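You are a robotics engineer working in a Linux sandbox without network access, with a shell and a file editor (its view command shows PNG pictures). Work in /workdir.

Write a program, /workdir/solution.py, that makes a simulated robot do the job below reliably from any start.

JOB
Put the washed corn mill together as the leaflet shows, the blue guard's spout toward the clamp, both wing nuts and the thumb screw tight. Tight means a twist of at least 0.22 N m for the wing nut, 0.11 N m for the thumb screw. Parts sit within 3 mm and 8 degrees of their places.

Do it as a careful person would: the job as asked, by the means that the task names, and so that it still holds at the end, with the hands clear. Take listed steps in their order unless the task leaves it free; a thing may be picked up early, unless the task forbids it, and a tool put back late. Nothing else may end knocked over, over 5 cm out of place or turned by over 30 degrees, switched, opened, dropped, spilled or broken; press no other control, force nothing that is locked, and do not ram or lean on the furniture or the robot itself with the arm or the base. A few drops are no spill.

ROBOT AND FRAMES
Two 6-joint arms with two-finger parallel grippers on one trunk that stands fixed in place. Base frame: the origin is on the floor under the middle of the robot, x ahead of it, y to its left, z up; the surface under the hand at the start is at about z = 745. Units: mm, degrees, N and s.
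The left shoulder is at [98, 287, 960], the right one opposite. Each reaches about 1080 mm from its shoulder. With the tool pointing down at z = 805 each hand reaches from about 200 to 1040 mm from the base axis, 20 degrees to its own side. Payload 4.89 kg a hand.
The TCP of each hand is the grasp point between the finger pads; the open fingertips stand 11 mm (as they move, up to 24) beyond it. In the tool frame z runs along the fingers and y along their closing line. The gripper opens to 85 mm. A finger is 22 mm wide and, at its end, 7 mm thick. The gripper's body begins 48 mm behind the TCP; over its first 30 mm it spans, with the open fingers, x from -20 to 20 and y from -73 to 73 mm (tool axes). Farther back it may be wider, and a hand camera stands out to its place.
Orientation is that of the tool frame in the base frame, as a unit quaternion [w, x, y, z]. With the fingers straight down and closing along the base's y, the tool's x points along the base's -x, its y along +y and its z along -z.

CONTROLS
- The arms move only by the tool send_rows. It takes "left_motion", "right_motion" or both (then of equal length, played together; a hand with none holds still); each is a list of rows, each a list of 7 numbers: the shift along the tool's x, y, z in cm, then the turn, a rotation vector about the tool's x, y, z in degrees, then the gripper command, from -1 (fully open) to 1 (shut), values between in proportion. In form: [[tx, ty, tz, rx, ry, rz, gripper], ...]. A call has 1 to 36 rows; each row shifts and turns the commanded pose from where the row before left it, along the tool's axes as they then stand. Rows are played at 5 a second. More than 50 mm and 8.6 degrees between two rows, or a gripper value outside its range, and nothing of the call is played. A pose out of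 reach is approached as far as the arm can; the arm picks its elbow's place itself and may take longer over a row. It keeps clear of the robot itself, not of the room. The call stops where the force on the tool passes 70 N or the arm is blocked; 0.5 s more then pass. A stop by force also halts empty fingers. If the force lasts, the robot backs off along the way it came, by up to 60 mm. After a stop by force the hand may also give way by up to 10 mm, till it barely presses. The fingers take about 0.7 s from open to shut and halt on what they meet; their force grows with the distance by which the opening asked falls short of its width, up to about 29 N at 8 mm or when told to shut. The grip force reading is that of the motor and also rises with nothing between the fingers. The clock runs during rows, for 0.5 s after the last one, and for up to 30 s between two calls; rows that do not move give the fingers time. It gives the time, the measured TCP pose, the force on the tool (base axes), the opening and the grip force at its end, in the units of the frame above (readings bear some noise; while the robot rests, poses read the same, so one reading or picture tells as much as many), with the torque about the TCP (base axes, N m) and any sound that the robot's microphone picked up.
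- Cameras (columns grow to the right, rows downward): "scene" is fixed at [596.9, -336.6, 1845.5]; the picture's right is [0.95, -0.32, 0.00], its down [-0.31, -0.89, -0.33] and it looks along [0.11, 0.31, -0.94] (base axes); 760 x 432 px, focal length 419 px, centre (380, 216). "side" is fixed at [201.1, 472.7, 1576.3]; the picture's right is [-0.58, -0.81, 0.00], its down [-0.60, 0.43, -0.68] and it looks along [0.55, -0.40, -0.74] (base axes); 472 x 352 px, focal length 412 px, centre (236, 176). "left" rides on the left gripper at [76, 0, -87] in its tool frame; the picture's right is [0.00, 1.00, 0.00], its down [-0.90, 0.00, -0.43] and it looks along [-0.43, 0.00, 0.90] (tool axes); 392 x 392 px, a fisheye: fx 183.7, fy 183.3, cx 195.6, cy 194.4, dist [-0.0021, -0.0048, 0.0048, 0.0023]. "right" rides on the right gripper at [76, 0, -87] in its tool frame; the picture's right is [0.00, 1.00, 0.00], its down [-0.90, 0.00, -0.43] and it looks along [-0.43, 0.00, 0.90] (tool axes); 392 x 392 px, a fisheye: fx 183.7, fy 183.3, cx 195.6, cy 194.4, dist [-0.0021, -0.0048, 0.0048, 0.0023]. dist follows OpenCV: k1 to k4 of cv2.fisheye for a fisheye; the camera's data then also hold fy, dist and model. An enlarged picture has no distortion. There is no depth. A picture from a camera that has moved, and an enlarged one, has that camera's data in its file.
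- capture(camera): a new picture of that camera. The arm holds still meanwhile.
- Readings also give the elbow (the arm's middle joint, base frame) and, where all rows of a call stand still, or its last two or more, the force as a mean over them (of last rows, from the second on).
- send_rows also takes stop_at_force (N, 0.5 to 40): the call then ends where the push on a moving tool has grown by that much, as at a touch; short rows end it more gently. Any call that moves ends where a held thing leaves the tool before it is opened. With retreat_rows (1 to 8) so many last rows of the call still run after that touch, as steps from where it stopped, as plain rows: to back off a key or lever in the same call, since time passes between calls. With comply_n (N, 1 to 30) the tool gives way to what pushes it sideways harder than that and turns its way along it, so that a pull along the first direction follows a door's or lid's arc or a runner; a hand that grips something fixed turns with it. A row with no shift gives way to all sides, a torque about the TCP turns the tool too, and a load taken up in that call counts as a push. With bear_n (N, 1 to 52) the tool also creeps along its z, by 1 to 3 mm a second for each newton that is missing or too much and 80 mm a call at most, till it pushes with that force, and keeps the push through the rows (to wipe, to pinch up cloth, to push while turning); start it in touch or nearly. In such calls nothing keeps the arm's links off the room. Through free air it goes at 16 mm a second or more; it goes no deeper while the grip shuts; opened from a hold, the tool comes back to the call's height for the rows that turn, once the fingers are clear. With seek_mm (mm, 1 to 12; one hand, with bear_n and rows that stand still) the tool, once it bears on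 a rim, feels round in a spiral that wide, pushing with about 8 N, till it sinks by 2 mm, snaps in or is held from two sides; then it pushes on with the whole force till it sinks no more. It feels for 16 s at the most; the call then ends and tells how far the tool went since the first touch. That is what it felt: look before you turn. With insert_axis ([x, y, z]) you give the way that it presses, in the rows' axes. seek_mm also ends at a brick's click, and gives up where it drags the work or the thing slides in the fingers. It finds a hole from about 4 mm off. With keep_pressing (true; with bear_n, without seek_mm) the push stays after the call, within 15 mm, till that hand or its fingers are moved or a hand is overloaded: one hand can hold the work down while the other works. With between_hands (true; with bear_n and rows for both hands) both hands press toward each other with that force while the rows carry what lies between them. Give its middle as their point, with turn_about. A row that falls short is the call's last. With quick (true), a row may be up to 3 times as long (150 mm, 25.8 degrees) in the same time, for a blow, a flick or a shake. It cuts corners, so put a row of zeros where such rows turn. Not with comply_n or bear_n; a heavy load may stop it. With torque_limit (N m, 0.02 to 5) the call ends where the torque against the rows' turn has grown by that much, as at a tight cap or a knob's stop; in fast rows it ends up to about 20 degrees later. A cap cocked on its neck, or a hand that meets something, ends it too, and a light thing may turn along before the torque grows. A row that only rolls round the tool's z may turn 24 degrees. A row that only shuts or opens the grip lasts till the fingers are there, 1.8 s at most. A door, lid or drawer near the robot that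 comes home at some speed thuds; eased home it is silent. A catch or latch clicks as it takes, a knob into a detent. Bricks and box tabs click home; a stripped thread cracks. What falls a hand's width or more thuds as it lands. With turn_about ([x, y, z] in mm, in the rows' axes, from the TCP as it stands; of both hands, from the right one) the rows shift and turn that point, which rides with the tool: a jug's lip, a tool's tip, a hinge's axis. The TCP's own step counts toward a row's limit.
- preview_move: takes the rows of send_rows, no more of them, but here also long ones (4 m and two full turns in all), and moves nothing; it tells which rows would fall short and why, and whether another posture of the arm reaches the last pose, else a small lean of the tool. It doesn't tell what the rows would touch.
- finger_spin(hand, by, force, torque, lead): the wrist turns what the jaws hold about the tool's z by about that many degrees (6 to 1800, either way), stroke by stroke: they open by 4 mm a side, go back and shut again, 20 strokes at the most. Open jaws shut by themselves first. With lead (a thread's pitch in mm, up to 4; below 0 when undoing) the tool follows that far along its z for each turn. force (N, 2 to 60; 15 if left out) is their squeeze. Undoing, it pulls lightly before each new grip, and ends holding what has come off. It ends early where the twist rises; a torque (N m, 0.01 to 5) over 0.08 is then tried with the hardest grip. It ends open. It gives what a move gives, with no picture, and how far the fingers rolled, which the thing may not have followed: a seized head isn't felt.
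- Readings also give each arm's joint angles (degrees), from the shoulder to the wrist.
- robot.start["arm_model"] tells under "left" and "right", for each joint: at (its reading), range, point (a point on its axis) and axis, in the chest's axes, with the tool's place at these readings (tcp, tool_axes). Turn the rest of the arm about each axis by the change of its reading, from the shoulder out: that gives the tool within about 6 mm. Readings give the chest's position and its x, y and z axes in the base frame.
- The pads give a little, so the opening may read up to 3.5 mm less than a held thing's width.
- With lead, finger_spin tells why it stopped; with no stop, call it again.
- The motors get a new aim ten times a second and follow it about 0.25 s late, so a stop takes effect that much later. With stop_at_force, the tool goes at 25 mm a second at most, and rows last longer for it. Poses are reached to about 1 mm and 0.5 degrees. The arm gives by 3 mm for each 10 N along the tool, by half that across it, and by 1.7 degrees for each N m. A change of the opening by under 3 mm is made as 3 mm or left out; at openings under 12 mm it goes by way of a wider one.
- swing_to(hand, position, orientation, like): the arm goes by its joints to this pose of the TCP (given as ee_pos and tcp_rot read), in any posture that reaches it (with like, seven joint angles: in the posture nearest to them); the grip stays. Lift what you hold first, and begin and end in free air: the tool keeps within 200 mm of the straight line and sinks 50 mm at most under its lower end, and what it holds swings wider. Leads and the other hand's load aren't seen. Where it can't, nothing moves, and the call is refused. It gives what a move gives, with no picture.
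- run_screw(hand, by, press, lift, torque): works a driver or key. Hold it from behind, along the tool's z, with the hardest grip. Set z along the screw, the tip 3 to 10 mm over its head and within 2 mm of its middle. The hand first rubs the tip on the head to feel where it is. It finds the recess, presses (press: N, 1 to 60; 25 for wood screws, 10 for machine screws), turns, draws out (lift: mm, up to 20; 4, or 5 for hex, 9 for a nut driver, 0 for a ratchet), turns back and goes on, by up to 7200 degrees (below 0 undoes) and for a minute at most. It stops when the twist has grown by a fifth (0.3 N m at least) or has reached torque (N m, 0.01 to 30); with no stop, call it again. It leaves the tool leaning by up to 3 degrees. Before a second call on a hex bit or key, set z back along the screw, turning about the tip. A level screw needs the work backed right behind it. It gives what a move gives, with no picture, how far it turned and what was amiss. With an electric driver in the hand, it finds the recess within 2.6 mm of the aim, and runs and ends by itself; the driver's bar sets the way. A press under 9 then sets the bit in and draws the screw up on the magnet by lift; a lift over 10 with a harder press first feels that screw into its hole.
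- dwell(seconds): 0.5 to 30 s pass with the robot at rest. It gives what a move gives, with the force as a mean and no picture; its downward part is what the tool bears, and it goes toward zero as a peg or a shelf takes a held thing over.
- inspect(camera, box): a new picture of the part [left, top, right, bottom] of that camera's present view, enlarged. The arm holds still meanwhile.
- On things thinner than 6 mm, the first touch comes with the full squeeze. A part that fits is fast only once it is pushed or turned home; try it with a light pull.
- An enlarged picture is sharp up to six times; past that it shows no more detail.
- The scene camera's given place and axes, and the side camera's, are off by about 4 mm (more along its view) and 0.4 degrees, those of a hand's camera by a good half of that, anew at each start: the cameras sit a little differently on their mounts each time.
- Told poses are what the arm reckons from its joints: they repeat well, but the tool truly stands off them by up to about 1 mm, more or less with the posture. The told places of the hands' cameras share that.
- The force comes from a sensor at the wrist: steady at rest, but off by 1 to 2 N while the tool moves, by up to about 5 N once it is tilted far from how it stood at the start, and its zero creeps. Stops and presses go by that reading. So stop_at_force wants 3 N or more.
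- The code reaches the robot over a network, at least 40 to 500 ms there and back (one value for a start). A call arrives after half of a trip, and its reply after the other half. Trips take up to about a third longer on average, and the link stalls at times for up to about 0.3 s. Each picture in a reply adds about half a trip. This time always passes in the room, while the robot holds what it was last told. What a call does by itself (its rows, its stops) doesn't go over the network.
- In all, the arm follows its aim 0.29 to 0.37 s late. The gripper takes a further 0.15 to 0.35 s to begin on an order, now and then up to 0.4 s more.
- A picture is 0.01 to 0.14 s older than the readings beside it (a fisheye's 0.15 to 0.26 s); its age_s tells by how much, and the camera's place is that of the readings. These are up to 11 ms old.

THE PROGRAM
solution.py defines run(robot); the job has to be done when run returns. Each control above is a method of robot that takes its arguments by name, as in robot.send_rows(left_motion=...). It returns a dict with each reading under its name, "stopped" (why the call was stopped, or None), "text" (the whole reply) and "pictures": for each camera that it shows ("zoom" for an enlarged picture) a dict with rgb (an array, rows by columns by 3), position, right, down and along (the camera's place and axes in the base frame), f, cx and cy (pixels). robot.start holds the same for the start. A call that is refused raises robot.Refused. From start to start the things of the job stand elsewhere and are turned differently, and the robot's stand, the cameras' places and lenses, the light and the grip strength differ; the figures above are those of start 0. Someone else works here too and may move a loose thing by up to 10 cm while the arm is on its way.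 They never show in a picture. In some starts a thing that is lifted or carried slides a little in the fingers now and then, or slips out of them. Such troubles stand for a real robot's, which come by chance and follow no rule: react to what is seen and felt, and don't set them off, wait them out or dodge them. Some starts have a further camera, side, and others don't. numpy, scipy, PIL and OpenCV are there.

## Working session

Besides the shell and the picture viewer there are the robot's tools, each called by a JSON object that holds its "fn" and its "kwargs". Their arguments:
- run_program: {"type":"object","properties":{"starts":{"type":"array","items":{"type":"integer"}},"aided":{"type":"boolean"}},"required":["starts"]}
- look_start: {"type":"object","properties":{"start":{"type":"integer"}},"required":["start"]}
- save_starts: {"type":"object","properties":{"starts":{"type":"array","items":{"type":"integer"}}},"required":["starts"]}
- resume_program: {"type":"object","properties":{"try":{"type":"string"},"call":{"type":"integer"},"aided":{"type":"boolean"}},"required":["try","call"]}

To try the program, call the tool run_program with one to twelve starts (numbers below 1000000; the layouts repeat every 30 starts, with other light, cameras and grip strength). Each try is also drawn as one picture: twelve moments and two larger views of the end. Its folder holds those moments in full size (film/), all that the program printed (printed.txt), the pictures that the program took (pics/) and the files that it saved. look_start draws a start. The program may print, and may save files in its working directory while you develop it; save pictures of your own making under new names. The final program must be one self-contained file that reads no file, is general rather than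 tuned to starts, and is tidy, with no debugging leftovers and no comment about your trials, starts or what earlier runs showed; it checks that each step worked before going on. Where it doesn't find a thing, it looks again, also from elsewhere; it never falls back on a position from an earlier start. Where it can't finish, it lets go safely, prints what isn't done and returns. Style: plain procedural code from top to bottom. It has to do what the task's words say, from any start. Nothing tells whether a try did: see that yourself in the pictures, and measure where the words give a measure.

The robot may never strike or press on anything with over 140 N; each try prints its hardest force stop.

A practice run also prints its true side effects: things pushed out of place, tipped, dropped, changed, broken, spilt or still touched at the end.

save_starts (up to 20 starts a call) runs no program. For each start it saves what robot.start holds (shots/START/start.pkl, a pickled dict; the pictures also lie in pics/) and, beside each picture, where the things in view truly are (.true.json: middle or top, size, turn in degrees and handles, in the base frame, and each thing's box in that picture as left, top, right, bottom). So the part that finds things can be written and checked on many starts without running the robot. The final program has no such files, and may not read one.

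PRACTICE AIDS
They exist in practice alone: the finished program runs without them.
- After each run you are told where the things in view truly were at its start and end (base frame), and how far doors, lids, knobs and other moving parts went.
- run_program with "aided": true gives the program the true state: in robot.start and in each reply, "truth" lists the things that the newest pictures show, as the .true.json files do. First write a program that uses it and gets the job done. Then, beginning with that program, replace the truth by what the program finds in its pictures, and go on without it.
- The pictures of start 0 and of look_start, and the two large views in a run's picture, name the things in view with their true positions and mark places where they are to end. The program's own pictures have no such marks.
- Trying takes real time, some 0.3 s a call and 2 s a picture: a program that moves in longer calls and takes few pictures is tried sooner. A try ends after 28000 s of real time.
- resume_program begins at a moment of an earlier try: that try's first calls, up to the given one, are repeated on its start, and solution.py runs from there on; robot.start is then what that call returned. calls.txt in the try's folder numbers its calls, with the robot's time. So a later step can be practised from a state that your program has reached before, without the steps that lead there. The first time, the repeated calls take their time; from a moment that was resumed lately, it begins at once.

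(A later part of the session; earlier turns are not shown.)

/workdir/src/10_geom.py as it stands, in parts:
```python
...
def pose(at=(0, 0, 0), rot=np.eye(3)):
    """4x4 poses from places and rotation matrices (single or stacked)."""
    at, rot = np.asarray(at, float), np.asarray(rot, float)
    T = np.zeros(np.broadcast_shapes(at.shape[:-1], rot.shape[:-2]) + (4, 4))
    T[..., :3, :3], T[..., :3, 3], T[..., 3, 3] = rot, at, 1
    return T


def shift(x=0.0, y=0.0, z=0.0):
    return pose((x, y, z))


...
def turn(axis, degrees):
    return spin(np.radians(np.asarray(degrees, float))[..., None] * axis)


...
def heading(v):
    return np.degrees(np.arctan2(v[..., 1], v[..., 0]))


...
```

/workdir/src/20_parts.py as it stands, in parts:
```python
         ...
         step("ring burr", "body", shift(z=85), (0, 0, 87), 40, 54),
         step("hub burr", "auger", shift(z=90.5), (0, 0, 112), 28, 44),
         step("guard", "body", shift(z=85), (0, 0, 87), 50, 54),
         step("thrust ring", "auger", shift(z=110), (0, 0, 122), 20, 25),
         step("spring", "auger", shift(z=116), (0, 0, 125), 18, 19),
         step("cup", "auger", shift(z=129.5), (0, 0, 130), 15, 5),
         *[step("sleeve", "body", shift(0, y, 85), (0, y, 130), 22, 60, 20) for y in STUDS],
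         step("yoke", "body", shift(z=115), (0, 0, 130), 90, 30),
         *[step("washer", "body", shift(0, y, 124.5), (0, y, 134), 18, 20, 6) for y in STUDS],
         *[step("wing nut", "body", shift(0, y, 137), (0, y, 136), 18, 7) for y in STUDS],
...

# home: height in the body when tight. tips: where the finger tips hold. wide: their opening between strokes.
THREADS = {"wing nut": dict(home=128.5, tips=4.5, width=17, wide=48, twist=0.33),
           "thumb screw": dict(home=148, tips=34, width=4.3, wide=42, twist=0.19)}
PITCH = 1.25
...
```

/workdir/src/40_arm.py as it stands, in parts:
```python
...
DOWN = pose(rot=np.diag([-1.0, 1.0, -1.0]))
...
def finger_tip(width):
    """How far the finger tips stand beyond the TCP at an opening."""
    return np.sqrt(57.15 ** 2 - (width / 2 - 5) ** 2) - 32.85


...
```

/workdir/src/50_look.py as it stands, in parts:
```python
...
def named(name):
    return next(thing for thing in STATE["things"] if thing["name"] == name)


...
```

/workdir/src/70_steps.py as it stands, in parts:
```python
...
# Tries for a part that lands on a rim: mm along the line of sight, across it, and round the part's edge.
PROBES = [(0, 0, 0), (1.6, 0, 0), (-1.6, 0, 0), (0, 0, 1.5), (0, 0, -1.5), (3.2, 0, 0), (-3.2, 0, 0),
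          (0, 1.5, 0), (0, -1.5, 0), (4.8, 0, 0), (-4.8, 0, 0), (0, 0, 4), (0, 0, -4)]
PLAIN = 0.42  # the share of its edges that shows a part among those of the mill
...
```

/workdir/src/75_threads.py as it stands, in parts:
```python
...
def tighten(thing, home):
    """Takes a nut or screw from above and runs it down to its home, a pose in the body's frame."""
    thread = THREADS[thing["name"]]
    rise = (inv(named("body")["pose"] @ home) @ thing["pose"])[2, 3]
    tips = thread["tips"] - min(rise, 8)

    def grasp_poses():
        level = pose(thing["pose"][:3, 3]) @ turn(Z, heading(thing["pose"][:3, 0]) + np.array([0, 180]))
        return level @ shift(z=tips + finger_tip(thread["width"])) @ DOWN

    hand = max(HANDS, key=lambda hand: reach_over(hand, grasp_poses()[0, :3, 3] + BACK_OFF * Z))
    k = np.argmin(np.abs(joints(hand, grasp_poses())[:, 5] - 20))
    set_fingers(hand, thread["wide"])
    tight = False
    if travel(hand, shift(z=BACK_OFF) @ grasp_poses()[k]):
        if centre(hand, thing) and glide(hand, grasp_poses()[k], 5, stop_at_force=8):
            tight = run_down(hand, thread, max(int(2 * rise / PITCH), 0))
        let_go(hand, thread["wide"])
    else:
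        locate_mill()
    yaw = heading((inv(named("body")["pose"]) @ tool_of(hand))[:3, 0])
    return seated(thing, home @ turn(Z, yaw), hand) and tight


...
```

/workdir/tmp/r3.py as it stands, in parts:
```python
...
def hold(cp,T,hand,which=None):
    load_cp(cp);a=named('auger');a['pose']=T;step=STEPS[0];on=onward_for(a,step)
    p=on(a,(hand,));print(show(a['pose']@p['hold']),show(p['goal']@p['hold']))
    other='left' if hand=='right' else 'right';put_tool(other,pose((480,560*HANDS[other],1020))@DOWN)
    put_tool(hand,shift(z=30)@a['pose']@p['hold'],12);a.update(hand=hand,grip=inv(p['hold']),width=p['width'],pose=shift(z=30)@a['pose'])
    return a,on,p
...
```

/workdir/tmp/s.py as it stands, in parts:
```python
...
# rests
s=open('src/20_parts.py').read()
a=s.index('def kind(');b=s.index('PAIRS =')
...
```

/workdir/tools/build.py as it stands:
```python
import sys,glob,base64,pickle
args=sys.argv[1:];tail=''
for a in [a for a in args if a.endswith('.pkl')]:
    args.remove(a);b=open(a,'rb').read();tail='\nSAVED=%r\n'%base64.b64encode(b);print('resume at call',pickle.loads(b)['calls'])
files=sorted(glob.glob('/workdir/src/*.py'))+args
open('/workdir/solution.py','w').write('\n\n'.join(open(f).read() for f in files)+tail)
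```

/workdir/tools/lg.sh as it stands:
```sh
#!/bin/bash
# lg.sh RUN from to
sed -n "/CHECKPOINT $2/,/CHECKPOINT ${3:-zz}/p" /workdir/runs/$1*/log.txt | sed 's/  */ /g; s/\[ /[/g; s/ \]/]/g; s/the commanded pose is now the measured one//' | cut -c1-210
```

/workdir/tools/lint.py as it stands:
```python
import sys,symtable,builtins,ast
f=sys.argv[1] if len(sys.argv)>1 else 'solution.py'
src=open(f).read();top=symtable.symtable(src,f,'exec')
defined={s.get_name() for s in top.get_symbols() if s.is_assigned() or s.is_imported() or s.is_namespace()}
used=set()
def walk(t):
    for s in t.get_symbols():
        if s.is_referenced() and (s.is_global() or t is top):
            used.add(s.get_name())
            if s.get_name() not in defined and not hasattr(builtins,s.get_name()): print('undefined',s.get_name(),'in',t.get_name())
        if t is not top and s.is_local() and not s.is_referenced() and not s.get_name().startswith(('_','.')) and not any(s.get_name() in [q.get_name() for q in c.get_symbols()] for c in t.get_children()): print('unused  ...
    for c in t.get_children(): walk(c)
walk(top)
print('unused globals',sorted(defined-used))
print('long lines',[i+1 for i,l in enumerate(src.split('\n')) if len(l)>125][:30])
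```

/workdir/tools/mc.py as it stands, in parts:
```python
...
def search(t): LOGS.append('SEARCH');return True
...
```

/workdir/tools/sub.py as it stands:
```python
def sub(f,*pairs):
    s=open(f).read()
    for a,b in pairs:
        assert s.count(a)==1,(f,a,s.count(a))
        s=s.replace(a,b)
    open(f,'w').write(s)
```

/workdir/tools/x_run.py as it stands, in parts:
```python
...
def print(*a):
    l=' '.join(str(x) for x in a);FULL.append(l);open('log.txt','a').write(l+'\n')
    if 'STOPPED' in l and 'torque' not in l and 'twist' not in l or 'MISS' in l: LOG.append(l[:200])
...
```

```bash
cd /workdir && cat > tools/probes.py <<'E'
import sys,glob,re,collections
D=collections.defaultdict(list)
for d in sorted(sum([glob.glob('/workdir/runs/%s*'%a) for a in sys.argv[1:]],[])):
    try: L=open(d+'/log.txt').read().split('\n')
    except OSError: continue
    last=None
    for l in L:
        if l.startswith('CHECKPOINT'): cp=l.split()[1]
        m=re.search(r'probe (\d+)',l)
        if m: last=m[1]
        if ' check ' in l and last is not None: D[cp].append(last);last=None
for k in sorted(D): print(k,*D[k])
E
./py tools/probes.py 034 035 036 037 038; tools/lg.sh 038_start10 07 08 | cut -c1-170; tools/lg.sh 038_start8 09 10 | cut -c1-170;  tools/lg.sh 038_start10 14 15 | tail -8| cut -c1-250; tools/lg.sh 038_start7 12 13 | tail -12| cut -c1-200
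```

```text
00 0 0 0 0 0 0 0 0 0 8 0 0 0 0 0 0 0
01 0 0 0 0 0 0 0 0 0 0 0 0 0 0 0 0
02 0 0 0 0 0 0 0 0 0 0 0 0 0 0 0 0
03 0 0 0 2 0 0 0 0 0 0 0 0 0 0 0 0 0 0
04 0 0 0 0 0 0 0 0 0 0 0 0 0 0 0 0
05 0 0 0 0 0 0 0 0 0 0 0 0 0 0 0
06 0 0 0 0 0 0 0 0 0 0 0 0 0 0
07 0 2 0 0 0 1 0 0 6 0 0 0 2 0
08 0 0 0 0 0 0 0 0 0 2 0 2 1 2
09 0 0 0 0 0 0 0 0 0 2 0 0 8 0
10 0 0 0 0 0 0 0 0 0 0 0 0 0 0
11 0 0 0 0 0 0 0 0 0 0 0 0 0 0
12 0 0 0 0 0 0 0 0 0 0 0 0 0 0
13 0 0 0 0 0 0 0 0 1 0 0 0 0
14 0 0 0 0 0 0 1 0 0 0 0
15 0 0 0 0 0 0 0 3 0 3 0
CHECKPOINT 07 call 335 t 697.1
 713.9 locate sleeve [885.17 428.95 752.04] yaw -1.2 tilt 89.9 moved [0.62 0.21 -1.15] [1.3 1.7 0.3] share 0.78 2 snap 61
 713.9 plan sleeve left pick [884.83 425.29 768.36] yaw -91.6 tilt 119.9 place [749.62 -84.82 886.27] yaw 159.1 tilt 150.0 wide 40 40 cost 5.5
 718.1 centre sleeve moved [0.17 0.9 -0.22] [0. 0. 0.] share 0.85 1 snap 63
 723.8 shut off [-1.48 0.53 -0.08] want 18.0 [884.5, 427.0, 766.9] F [-2.7, -0.1, 2.8] M [0.09, -0.15, 0.22] open 16.4 | 
 723.8 held [-1.2 0.07 0.] [-6.03 0.07 -8.07] shown [1.69 -0.05 -1.7] [-5.19 0.68 -9.23] 0.90
 733.3 centre body moved [-0.38 -1.13 -0.02] [0. 0. 0.] share 0.72 1 snap 65
 742.7 probe 0 height 38.9 [749.5, -86.8, 905.3] F [2.1, 1.4, -0.1] M [-0.23, -0.26, -0.09] open 16.4 | 
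 750.0 probe 1 height 59.2 [746.0, -87.1, 925.6] F [-1.3, 1.1, -0.6] M [-0.16, -0.24, -0.06] open 16.4 | 
 758.6 probe 2 height 38.5 [750.4, -87.3, 905.0] F [-1.9, 2.3, -0.8] M [-0.13, -0.15, -0.05] open 16.4 | 
 765.4 probe 3 height 59.1 [746.6, -87.1, 925.5] F [-1.6, 1.0, -0.8] M [-0.16, -0.29, -0.04] open 16.4 | 
 771.7 probe 4 height 58.2 [751.4, -87.7, 924.7] F [-0.9, 0.8, -0.9] M [-0.12, -0.11, -0.04] open 16.4 | 
 781.0 probe 5 height 38.8 [749.6, -88.2, 905.2] F [0.2, 4.7, 0.8] M [-0.11, -0.29, -0.02] open 16.4 | 
 790.5 probe 6 height 19.1 [749.8, -87.7, 885.6] F [-0.2, 2.9, -1.9] M [-0.04, -0.28, 0.01] open 16.4 | 
 801.2 mill [-0.49 -1.18 -0.] [0. 0. -0.4] 564 0.57
 801.2 check sleeve off [-0.04 -0.03 -0.11] yaw -24.9 tilt 0.4 share 0.87 2 snap 66
 801.2 FITTED 7 sleeve
CHECKPOINT 08 call 388 t 805.5
CHECKPOINT 09 call 392 t 647.7
 654.9 locate yoke [961.19 410.45 754.1] yaw 46.0 tilt 4.2 moved [-0.01 -0.07 1.32] [0.1 0.1 0.2] share 0.60 2 snap 69
 654.9 plan yoke left pick [961.05 410.55 815.57] yaw -44.0 tilt 169.2 place [788.97 15.35 929.51] yaw -132.8 tilt 165.0 wide 45 45 cost 2.7
 658.7 centre yoke moved [0.33 -0.25 -0.04] [0. 0. 0.] share 0.64 1 snap 71
 662.6 shut off [-0.21 -0.52 0.09] want 23.4 [961.6, 410.8, 815.4] F [1.8, -0.2, -0.8] M [-0.04, 0.2, -0.05] open 24.9 | 
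 662.6 held [-0.42 0.15 -0.] [-0.34 -0. -0.47] shown [-0.12 0.07 0.74] [-0.06 -0.78 -0.01] 0.65
 668.7 centre body moved [-0.35 -0.15 -0.03] [0. 0. -0.1] share 0.67 1 snap 73
 677.5 probe 0 height 3.2 [789.0, 14.7, 932.6] F [1.0, 0.2, -3.0] M [-0.02, 0.17, -0.04] open 24.9 | 
 686.3 probe 1 height 3.4 [787.9, 14.7, 932.9] F [2.5, 2.8, -3.0] M [0.04, 0.09, -0.02] open 24.9 | 
 694.4 probe 2 height 4.2 [789.6, 16.1, 933.6] F [-0.1, 0.0, -3.6] M [-0.04, 0.13, -0.03] open 24.9 | 
 702.4 probe 3 height 7.7 [789.5, 15.9, 937.2] F [1.1, 3.2, -2.5] M [0.01, 0.14, -0.09] open 24.9 | 
 707.3 probe 4 height 30.6 [788.0, 14.2, 960.0] F [0.6, -0.4, -3.3] M [0.05, 0.12, -0.06] open 24.9 | 
 708.2 slid [-1.05 0.25 0.66] [0.02 -1.84 0.03] 0.65 True
 712.0 probe 5 height 31.5 [787.0, 12.8, 961.7] F [0.7, 0.0, -4.0] M [-0.02, 0.15, -0.05] open 24.9 | 
 716.6 probe 6 height 30.2 [790.3, 17.6, 960.4] F [-0.7, -0.7, -1.2] M [-0.04, 0.12, -0.02] open 24.9 | 
 721.3 probe 7 height 29.9 [790.6, 15.1, 960.1] F [-0.3, 0.1, -3.1] M [0.02, 0.34, -0.07] open 24.9 | 
 729.5 probe 8 height 2.3 [788.7, 15.8, 932.5] F [1.3, 0.3, -3.6] M [-0.05, 0.23, -0.06] open 24.9 | 
 736.8 mill [0.1 0.47 -0.] [0. 0. -0.3] 1549 0.60
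 736.8 check yoke off [0.37 -0.17 0.64] yaw -0.1 tilt 0.0 share 0.65 2 snap 75
 736.8 FITTED 9 yoke
CHECKPOINT 10 call 453 t 742.5
1654.5 stroke 9 z 961.1 open 4.9 [0.01]
1669.1 stroke 10 z 962.4 open 5.2 [0.]
 call 788 STOPPED stopped in row 31 (right hand): the torque grew by the amount asked; 
1691.9 tight 11 11 [0. -0.14 0.15 0.18 0.19 0.19 0.43 0.4] 0.01
1701.7 mill [-0.23 -1.27 0.] [0. 0. -3.1] 1012 0.49
1701.7 check thumb screw off [0.36 -0.26 0.47] yaw 5.4 tilt 0.0 share 0.61 2 snap 125
1701.7 FITTED 14 thumb screw
CHECKPOINT 15 call 803 t 1706.7
1010.3 stroke 11 z 914.0 open 18.0 [0.]
1016.1 missed 7.8
1026.5 mill [0.19 -0.64 0.] [0. 0. -0.5] 769 0.50
1026.5 check wing nut off [-0.04 0.02 0.75] yaw -0.9 tilt 0.2 share 0.62 2 snap 97
1035.1 centre wing nut moved [0.27 0.65 0.1] [0. 0. 0.] share 0.67 1 snap 99
 call 547 STOPPED stopped in row 22 (right hand): the torque grew by the amount asked; 
 call 556 STOPPED stopped in row 3 (right hand): the torque grew by the amount asked; 
1066.5 tight 0 0 [0. -0.07 0.12 0.14 0.09 0.06 0.06 0.01 -0.01 -0.06 0.16 0.15 0.21 0.28 0.29 0.32 0.34 0.39] 0.01
1074.6 mill [-0.28 0.27 -0.] [0. 0. -0.4] 763 0.48
1074.6 check wing nut off [-0.23 -0.14 0.62] yaw 30.0 tilt 0.2 share 0.58 2 snap 100
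1074.6 FITTED 12 wing nut
CHECKPOINT 13 call 573 t 1078.9
```

```bash
cd /workdir && for r in runs/03[5-8]*; do [ -f $r/log.txt ] && sed -n '/CHECKPOINT 07/,/CHECKPOINT 09/p' $r/log.txt | sed 's/  */ /g; s/\[ /[/g; s/ \]/]/g' | awk -v r=${r#runs/} '/ plan /{p=$4" "$12" "$20} / shut /{s=$4" "$5" "$6} / held /{h=$3" "$4" "$5" sh "$10" "$11" "$12" "$13" "$14" "$15} /centre body/{c=$5" "$6} / probe /{k=$3} / check /{print r,p,"shut",s,"held",h,"aim",c,"probe",k}'; done
```

```text
035_start0 left 180.0 180.0 shut [-0.45 -0.8 0.36] held [-0.59 -0.18 -0.] sh [-0.64 0.04 0.83] [-0.07 1.85 9.09] aim [-0.06 0.42 probe 0
035_start0 right 135.3 135.0 shut [0.62 0.7 0.08] held [-0.34 -0.29 -0.] sh [1.04 0.05 -1.34] [-2.69 -0.02 2.97] aim [0.3 -0.19 probe 0
035_start1 left 180.0 180.0 shut [-0.33 -0.58 0.29] held [0.01 -0.07 0.] sh [-0.32 0.01 0.41] [0.04 0.59 2.6] aim [-0.68 1.02 probe 0
035_start1 left 180.0 180.0 shut [0.05 0.1 0.48] held [-0.35 -0.06 0.] sh [-0.29 0.01 0.32] [-0.02 0.91 4.8] aim [0.28 0.54 probe 0
036_start7 left 180.0 179.8 shut [-0.02 0.65 -0.69] held [-1.1 -0.01 -0.] sh [-0.63 -0.03 0.75] [-0.05 1.71 5.4] aim [-0.05 -0.03 probe 0
036_start7 left 180.0 179.8 shut [-0.38 -0.22 -0.25] held [-0.41 -0.08 0.] sh [0.16 0.02 -0.24] [-0.01 0.2 -0.6] aim [0.31 -0.1 probe 0
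037_start4 left 134.7 135.0 shut [-0.92 0.13 0.04] held [-0.08 -0.06 -0.] sh [0.77 0.03 -0.97] [10.65 -0.07 10.86] aim [1.18 -0.48 probe 1
037_start4 left 180.0 180.0 shut [0.11 -0.16 0.21] held [-0.82 0.11 -0.] sh [0.18 -0.02 -0.25] [0.11 0.21 5.] aim [0.81 0.39 probe 0
037_start5 right 178.4 90.0 shut [-0.02 0.09 1.97] held [-0.57 0.22 0.] sh [0.77 -0.02 -1.28] [1.6 2.1 -0.04] aim [-0.08 -0.62 probe 0
037_start5 left 180.0 180.0 shut [0.25 -0.92 0.49] held [-0.8 0.18 -0.] sh [-1.42 -0.08 2.08] [-0.06 1.64 6.5] aim [-0.54 0.11 probe 0
037_start7 left 180.0 179.8 shut [0.65 0.29 -0.43] held [-0.98 0.4 0.] sh [0.31 0.02 -0.5] [-0.06 0.61 0.6] aim [1.49 -0.34 probe 0
037_start7 left 180.0 179.8 shut [-0.32 0.26 -0.17] held [-0.54 0.25 0.] sh [-0.56 -0.05 0.65] [-0.28 1.53 0.01] aim [0.5 -0.07 probe 0
038_start10 left 119.9 150.0 shut [-1.48 0.53 -0.08] held [-1.2 0.07 0.] sh [1.69 -0.05 -1.7] [-5.19 0.68 -9.23] aim [-0.38 -1.13 probe 6
038_start10 left 119.8 150.0 shut [-1.78 -0.89 0.67] held [-0.33 -0.2 0.] sh [0.86 0.18 -0.87] [1.26 1.27 2.58] aim [-0. -0.16 probe 0
038_start2 left 180.0 180.0 shut [-0.1 -0.33 0.28] held [-0.9 0.09 -0.] sh [-0.93 0.04 1.23] [-0.17 1.74 0.7] aim [-0.26 0.27 probe 0
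038_start2 left 180.0 180.0 shut [0.1 0.4 0.61] held [-0.46 0.31 -0.] sh [0.67 -0.03 -0.94] [0.14 -0.65 -15.2] aim [-0.58 -0.27 probe 2
038_start6 left 180.0 180.0 shut [-0.23 0.23 0.12] held [-0.49 -0.02 -0.] sh [-0.56 -0. 0.66] [0.13 1.94 -4.19] aim [0.79 0.67 probe 0
038_start6 left 165.0 165.0 shut [0.03 0.1 0.12] held [-0.16 -0.03 0.] sh [-1. 0.04 1.52] [3.32 1.94 11.63] aim [0.71 -0.47 probe 0
038_start7 left 180.0 179.8 shut [-0.34 0.37 -0.1] held [-0.31 0. 0.] sh [-0.76 -0.02 0.86] [-0.24 2.2 -6.] aim [-0.03 0.5 probe 0
038_start7 left 180.0 179.8 shut [0.24 0.22 0.73] held [-0.13 0.21 -0.] sh [0.41 0.03 -0.56] [0. 0.11 2.8] aim [0.14 -0.36 probe 2
038_start8 left 180.0 180.0 shut [-0.09 0.29 0.09] held [0.35 -0.02 -0.] sh [0.27 0. -0.38] [-0.07 -0.51 -0.9] aim [-0.62 0.55 probe 2
038_start8 left 118.9 150.0 shut [-1.83 0.59 1.16] held [-0.15 0.24 0.] sh [0.38 0.01 -0.45] [3.73 0.16 6.51] aim [0.93 -0.08 probe 1
038_start9 left 180.0 180.0 shut [-0.31 -0.09 0.45] held [-0.13 -0.27 0.] sh [-1.06 0.07 1.34] [-0.19 2.21 -7.4] aim [-1.25 -0.21 probe 0
038_start9 left 180.0 180.0 shut [-0.2 -0.06 0.6] held [0.24 -0.05 0.] sh [0.1 -0.03 -0.1] [0.05 -0.6 -0.4] aim [0.5 -0.58 probe 2
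```

```bash
cd /workdir && ./py - <<'E'
from sub import sub
sub('src/20_parts.py',('(0, 0, 112), 28, 44),','(0, 0, 112), 28, 44, guided=9),'),
('(0, 0, 122), 20, 25),','(0, 0, 122), 20, 25, guided=12),'),
('(0, y, 130), 22, 60, 20) for','(0, y, 130), 22, 60, 20, guided=48) for'),
('(0, 0, 130), 90, 30),','(0, 0, 130), 90, 30, guided=12),'),
('(0, y, 134), 18, 20, 6) for','(0, y, 134), 18, 20, 6, guided=13) for'),
('dict(home=128.5, tips=4.5,','dict(home=128.5, tips=4,'),('twist=0.19','twist=0.17'),
('tips: where the finger tips hold.','tips: the finger tips\' height above that.'))
sub('src/70_steps.py',('''PROBES = [(0, 0, 0), (1.6, 0, 0), (-1.6, 0, 0), (0, 0, 1.5), (0, 0, -1.5), (3.2, 0, 0), (-3.2, 0, 0),
          (0, 1.5, 0), (0, -1.5, 0), (4.8, 0, 0), (-4.8, 0, 0), (0, 0, 4), (0, 0, -4)]''',
'''PROBES = [(0, 0, 0), (-1.5, 0, 0), (1.5, 0, 0), (0, 0, 1.5), (0, 0, -1.5), (-0.5, 1.4, 0), (-0.5, -1.4, 0), (-3, 0, 0),
          (3, 0, 0), (1, 1.4, 0), (1, -1.4, 0), (0, 0, 4), (0, 0, -4), (-4.5, 0, 0), (4.5, 0, 0)]'''))
sub('src/75_threads.py',('''    tips = thread["tips"] - min(rise, 8)
''',''),('''        level = pose(thing["pose"][:3, 3]) @ turn(Z, heading(thing["pose"][:3, 0]) + np.array([0, 180]))
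        return level @ shift(z=tips + finger_tip(thread["width"])) @ DOWN
''','''        height = (named("body")["pose"] @ home)[2, 3] + thread["tips"] + finger_tip(thread["width"])
        return shift(*thing["pose"][:2, 3], height) @ turn(Z, heading(thing["pose"][:3, 0]) + np.array([0, 180])) @ DOWN
'''))
E
grep -h "^ *[0-9.]* locate  body\|scanned" runs/038*/log.txt | cut -c1-75; tools/lg.sh 038_start7 12 13 | head -22| cut -c1-150; ./py tools/build.py tools/x_aid.py tools/x_run.py; ./py tools/lint.py | grep -v "unused local" | head -2; timeout 200 ./py tools/mc.py 30 31 0 | cut -c1-200
```

```text
 200.1 scanned bench [814.84 -38.9  753.82] yaw 0.0 tilt 0.0 leaflet [195.4
 268.0 locate  body [801.   -21.57 754.05] yaw 151.0 tilt 0.0 moved [ 0.69 
 187.8 scanned bench [815.62 -89.58 753.86] yaw 0.0 tilt 0.0 leaflet [225.5
 248.6 locate  body [758.06 -50.56 753.21] yaw 135.3 tilt 0.0 moved [ 2.18 
 182.1 scanned bench [861.77 -89.74 754.01] yaw -0.1 tilt 0.0 leaflet [215.
 242.4 locate  body [802.26 -10.35 753.83] yaw 150.5 tilt 0.0 moved [ 0.31 
 186.2 scanned bench [814.86   9.72 754.02] yaw 0.0 tilt 0.0 leaflet [178.1
 157.3 scanned bench [815.27   9.6  754.17] yaw 0.1 tilt 0.0 leaflet [171.6
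 220.0 locate  body [786.12  11.89 753.21] yaw -43.0 tilt 0.0 moved [-0.02 
 189.2 scanned bench [918.44 -27.67 753.63] yaw 1.0 tilt 0.0 leaflet [204.3
 257.3 locate  body [799.88 -11.27 753.99] yaw 152.6 tilt 0.0 moved [ 2.08 
CHECKPOINT 12 call 453 t 837.2
 843.1 locate wing nut [866.55 265. 754.18] yaw 27.5 tilt 0.0 moved [-0.16 0.36 1.04] [0. 0. -0.1] share 0.60 2 snap 88
 843.1 plan wing nut left pick [866.55 264.99 780.37] yaw -152.5 tilt 180.0 place [695.65 -37.75 917.05] yaw 163.0 tilt 179.8 wide 39 39 cost 0.9
 848.2 centre wing nut moved [0.85 0.06 0.16] [0. 0. 0.] share 0.69 1 snap 90
 853.3 shut off [0.15 0.36 2.14] want 17.0 [867.1, 265.3, 778.4] F [0.9, 0.4, 2.3] M [0.06, 0.15, 0.03] open 18.0 | 
 853.3 held [0.29 0.23 0.] [-0.45 -0. 0.6] shown [1.32 0. -1.76] [0.3 0.94 -0.01] 0.75
 859.3 slid [-0.07 -0.03 -0.65] [0.44 0.33 -7.8] 0.74 True
 862.2 centre body moved [0.46 -0.87 0.13] [0. 0. 0.] share 0.68 1 snap 93
 867.3 probe 0 height 0.1 [696.0, -38.3, 914.5] F [1.9, -0.1, 3.1] M [0.04, 0.26, 0.02] open 17.7 | 
 875.7 mill [-0.29 -0.14 0.] [0. 0. 0.3] 756 0.50
 875.7 check wing nut off [0.54 0.16 -1.25] yaw 2.3 tilt 0.2 share 0.66 2 snap 94
 890.2 centre wing nut moved [0.29 0.26 0.05] [0. 0. 0.] share 0.72 1 snap 96
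 897.1 stroke 0 z 912.7 open 18.0 [0.03]
 906.3 stroke 1 z 912.0 open 18.0 [0.02]
 914.6 stroke 2 z 912.1 open 18.0 [0.04]
 922.7 stroke 3 z 912.6 open 18.0 [0.04]
 931.5 stroke 4 z 912.1 open 18.0 [0.03]
 940.2 stroke 5 z 912.2 open 18.0 [0.04]
 948.3 stroke 6 z 912.1 open 18.0 [0.03]
 956.7 stroke 7 z 912.3 open 18.0 [0.03]
 965.4 stroke 8 z 911.7 open 18.0 [-0.01]
 980.1 stroke 9 z 912.1 open 18.0 [-0.04]
undefined SAVED in restore
unused globals ['begin_aided', 'get', 'run', 'txt']
30 13 wing nut [-178. -139.   -2.] 122  | left pick 32(-5) place 58 w 40 cost 12.0 ; left pick 32(-5) place 58 w 40 cost 6.8 ; None ; left pick 0(-0) place 0 w 17 cost 0.9 3s
seed 30 done 46s
```

```bash
cd /workdir && ls && wc -l src/* solution.py
```

```text
pics
py
runs
shots
solution.py
src
start0
tmp
tools
   167 src/10_geom.py
   172 src/20_parts.py
   193 src/30_fit.py
   261 src/40_arm.py
   227 src/50_look.py
   230 src/55_find.py
   116 src/60_handle.py
   264 src/65_move.py
   102 src/68_body.py
   125 src/70_steps.py
    79 src/75_threads.py
    47 src/80_run.py
  2125 solution.py
  4108 total
```

```bash
cd /workdir && ./py tools/build.py tools/x_aid.py tools/x_run.py; ./py tools/lint.py | grep -v "unused local"; cat tools/x_aid.py tools/x_run.py; free -m
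```

```text
undefined SAVED in restore
unused globals ['begin_aided', 'get', 'run', 'txt']
long lines [873, 1027, 1296, 1318, 2011, 2014, 2016, 2018, 2022, 2028, 2031, 2033, 2039, 2041, 2047, 2055, 2068, 2086, 2097, 2125]
# ---- practice harness
import pickle, time
np.set_printoptions(precision=2, suppress=True, linewidth=200)
NAMES={'mill body':'body','auger':'auger','ring burr':'ring burr','hub burr':'hub burr','meal guard':'guard','thrust ring':'thrust ring','mill spring':'spring','thrust cup':'cup','spacer sleeve':'sleeve','mill yoke':'yoke','fibre washer':'washer','wing nut':'wing nut','mill hopper':'hopper'}
def show(T): return '%s yaw %.1f tilt %.1f'%(T[:3,3],heading(T[:3,0]),tilt_of(T))
def rd(h,tag=''):
    r=STATE['now'];print('   %.1f'%r['time'],tag,r[h+'_ee_pos'],'F',r[h+'_ft_force'],'M',r[h+'_wrist_torque'],'open',r[h+'_opening'],'|',(r['stopped'] or '')[:90])
def txt():
    t=' / '.join(l for l in STATE['now']['text'].split('\n') if not l.startswith(('left_','right_','chest','time','left joints allow','right joints allow')))
    if t: print('      TEXT',t)
def diff(t,T,R=np.eye(3)): return '%s %s'%((carry(T,t['model']['middle'])-middle_of(t))@R,np.degrees(rotvec(T@inv(t['pose']))).round(1)@R)
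def trace(tag,*a):
    t='%6.1f %-7s'%(STATE['now']['time'],tag)
    if tag in('locate','centre','check'):
        th,V,T,s=a[:4];print(t,th['name'],show(T) if tag=='locate' else '','off '+show(a[4]) if tag=='check' else 'moved '+diff(th,T),'share %.2f'%s,len(V),'snap',STATE.get('n',0)+1);snap(tag+' '+th['name'],V,[dict(th,pose=T,pieces=pieces_of(th),load=th)])
    elif tag=='mill':
        th,T,l,s=a;print(t,diff(th,T),'%.0f %.2f'%(l,s))
    elif tag=='probe': rd(a[0],'probe %d height %.1f'%a[1:])
    elif tag=='stroke': print(t,a[1],'z %.1f'%tool_of(a[0])[2,3],'open',opening_of(a[0]),np.array(a[2][1:]))
    elif tag=='held':
        th,V,T,S,sh=a;R=tool_of(th['hand'])[:3,:3];print(t,diff(th,T,R),'shown',diff(dict(th,pose=T),S,R),'%.2f'%sh);snap(tag,V,[dict(th,pose=T,pieces=[th])],True)
    elif tag=='slid':
        th,V,B,T,sh,sl=a;R=tool_of(th['hand'])[:3,:3]
        if sl or sh<SEEN or STATE.get('loud'): print(t,diff(dict(th,pose=B),T,R),'%.2f'%sh,sl);snap(tag,V,[dict(th,pose=T,pieces=[th])],True)
    elif tag=='plan':
        th,p=a;print(t,th['name'],p and '%s pick %s place %s wide %.0f %.0f cost %.1f'%(p['hand'],show(th['pose']@p['hold']),show(p['goal']@p['hold']),p['wide'],p['wide_there'],p['cost']))
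    elif tag=='option':
        if len(a[0]['mistakes'])==1: print(t,'tilt %.0f length %.0f share %.2f'%(tilt_of(a[1]),a[2],a[3]))
    elif tag=='furniture': pass
    elif tag=='merit':
        th,T,sc,sh,al=a
        if STATE.get('loud'): print(t,th['name'],show(pose(carry(T,th['model']['middle']),T[:3,:3])),'score %.2f share %.2f aloft %.1f'%(sc,sh,al))
    elif tag in('overview','scanned'):
        pickle.dump(dict(views=[{k:v for k,v in w.items() if k not in('tone','masks','distances')} for w in a[0]],mount=STATE['mount'],bench=STATE['bench'],leaflet=STATE['furniture'][0]['pose'],body=STATE['things'][0]['pose'],truth=STATE['robot'].start.get('truth')),open(tag+'.pkl','wb'))
        print(t,'bench',show(STATE['bench']),'leaflet',show(inv(STATE['bench'])@STATE['furniture'][0]['pose']))
    elif tag=='shut': rd(a[0],'shut off %s want %.1f'%(a[1],a[2]))
    else: print(t,*a)
def begin_aided(robot):
    s=robot.start
    STATE.update(robot=Counted(robot),now=s,mount={h:np.eye(4) for h in HANDS},pads={},parked=set(),things=[],grip={h:-1.0 for h in HANDS},fisheye={h:s['pictures'][h] for h in HANDS})
    STATE['aim']={h:tool_of(h) for h in HANDS}
    STATE['lens']={h:inv(tool_of(h))@make_view(s['pictures'][h],h)['told'] for h in HANDS}
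    for t in s['truth']:
        if t['name'] in NAMES:
            k=KINDS[NAMES[t['name']]];R=turn(Z,t['yaw'])
            if t['name']=='mill hopper':R=turn(X,91)
            if t['name']=='auger' and t['tilt']>45:R=turn(Z,t['yaw']-90)@turn(Y,90)
            STATE['things'].append(dict(k,**{'not at':[]},name=NAMES[t['name']],hand=None,pose=pose(t['centre'])@R@pose(-k['model']['middle'])))
    w=max([t for t in STATE['things'] if t['name']=='washer'],key=lambda t:t['pose'][1,3])
    B=STATE['bench']=pose([w['pose'][0,3]+110,w['pose'][1,3]-270,754])
    STATE['furniture']=[dict(model=m,pose=p,hand=None) for m,p in ((LEAFLET,B@shift(185,-25,-9)),(FIXTURES,B),(TRAY,B))]
def get(name,k=0): return [t for t in STATE['things'] if t['name']==name][k]
def snap(tag,views,things,held=False):
    ims=[]
    for v in views:
        im=v['rgb'].copy()
        for t in things:
            w=v if held else covered([v],t)[0];k=seen_edges(t['model'],t['pose'],w)
            if len(k):
                P,_,_,m=edge_offsets(t['model'],t['pose'],w,k,.3)
                for p,mm in zip(project(w,P)[::2],m[::2]): cv2.circle(im,(int(round(p[0]*16)),int(round(p[1]*16))),9,(0,255,0) if mm>.4 else (0,255,255),-1,cv2.LINE_AA,4)
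        cv2.putText(im,'%.0f '%STATE['now']['time']+tag,(3,385),0,.45,(255,255,0),1);ims.append(im)
    for im in ims:
        STATE['n']=STATE.get('n',0)+1;cv2.imwrite('snap%03d.jpg'%STATE['n'],im[...,::-1])
SPENT={}
class Counted:
    def __init__(s,robot,n=0): s.robot=robot;s.n=n;s.start=robot.start;s.Refused=robot.Refused;s.last=None
    def __getattr__(s,k):
        f=getattr(s.robot,k)
        def call(**a):
            s.n+=1;s.last=k;t0=time.time();r=f(**a);SPENT[k]=SPENT.get(k,0)+time.time()-t0
            if r.get('stopped') and 'stop_at_force' not in a: print('   call',s.n,'STOPPED',r['stopped'][:200])
            return r
        return call
def checkpoint(name):
    R=STATE['robot']
    if R.last=='inspect': rest('left',1)
    S={k:v for k,v in STATE.items() if k not in('robot','now','furniture','things','last','pads')}
    S['things']=[{a:b for a,b in t.items() if a not in KINDS['body']} for t in STATE['things']];S['furn']=[t['pose'] for t in STATE['furniture']];S['calls']=R.n
    S['fisheye']={h:dict(v,rgb=np.zeros(v['rgb'].shape[:2]+(0,))) for h,v in S['fisheye'].items() if h in HANDS}
    pickle.dump(S,open('cp_%s.pkl'%name,'wb'));print('CHECKPOINT',name,'call',R.n,'t',STATE['now']['time'])
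def restore(robot):
    import base64
    S=pickle.loads(base64.b64decode(SAVED));STATE.update(S,robot=Counted(robot,S['calls']),now=robot.start,n=0)
    STATE['things']=[dict(KINDS[t['name']],**t) for t in S['things']]
    STATE['furniture']=[dict(model=m,pose=p,hand=None) for m,p in zip((LEAFLET,TRAY,FIXTURES),S['furn'])]
def against_truth():
    out=[]
    for t in STATE['things']:
        e=-1 if t['pose'] is None else min([np.linalg.norm(middle_of(t)-u['centre']) for u in STATE['robot'].start.get('truth',[]) if NAMES.get(u['name'])==t['name']]+[99])
        out.append('%s %s'%(t['name'][:5],'MISS' if e<0 else '%.0f/%.0f'%(e,tilt_of(t['pose']))))
    print(' | '.join(out))
def carry_on(first):
    try:
        for k in range(first,len(STEPS)):
            if k>first or 'SAVED' not in globals(): checkpoint('%02d'%k)
            do_step(STEPS[k]);print('%6.1f FITTED'%STATE['now']['time'],k,STEPS[k]['part'])
    except (RuntimeError,STATE['robot'].Refused) as e: print('STOPPED',repr(e))
    stand_clear()
def summary():
    for l in LOG: real_print(l)
T0=time.time();real_print=print;LOG=[];FULL=[]
def print(*a):
    l=' '.join(str(x) for x in a);FULL.append(l);open('log.txt','a').write(l+'\n')
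    if 'STOPPED' in l and 'torque' not in l and 'twist' not in l or 'MISS' in l: LOG.append(l[:200])
def run(robot):
    import traceback
    try:
        if 'SAVED' in globals():
            restore(robot);first=sum(t['seat'] is not None for t in STATE['things'])
        else:
            begin(Counted(robot));survey();against_truth();checkpoint('survey');first=0
        carry_on(first)
    except Exception:
        print('STOPPED');LOG.append(traceback.format_exc());print(LOG[-1])
    summary();real_print('fitted',sum(t['seat'] is not None for t in STATE['things']),'picks',[len(t['tried']) for t in STATE['things']],'t',STATE['now']['time'],'calls',STATE['robot'].n,'cpu %.0f wall %.0f in calls'%(time.process_time(),time.time()-T0),{k:round(v) for k,v in SPENT.items()})
               total        used        free      shared  buff/cache   available
Mem:            3984         383        3530          13         308        3600
Swap:              0           0           0
```

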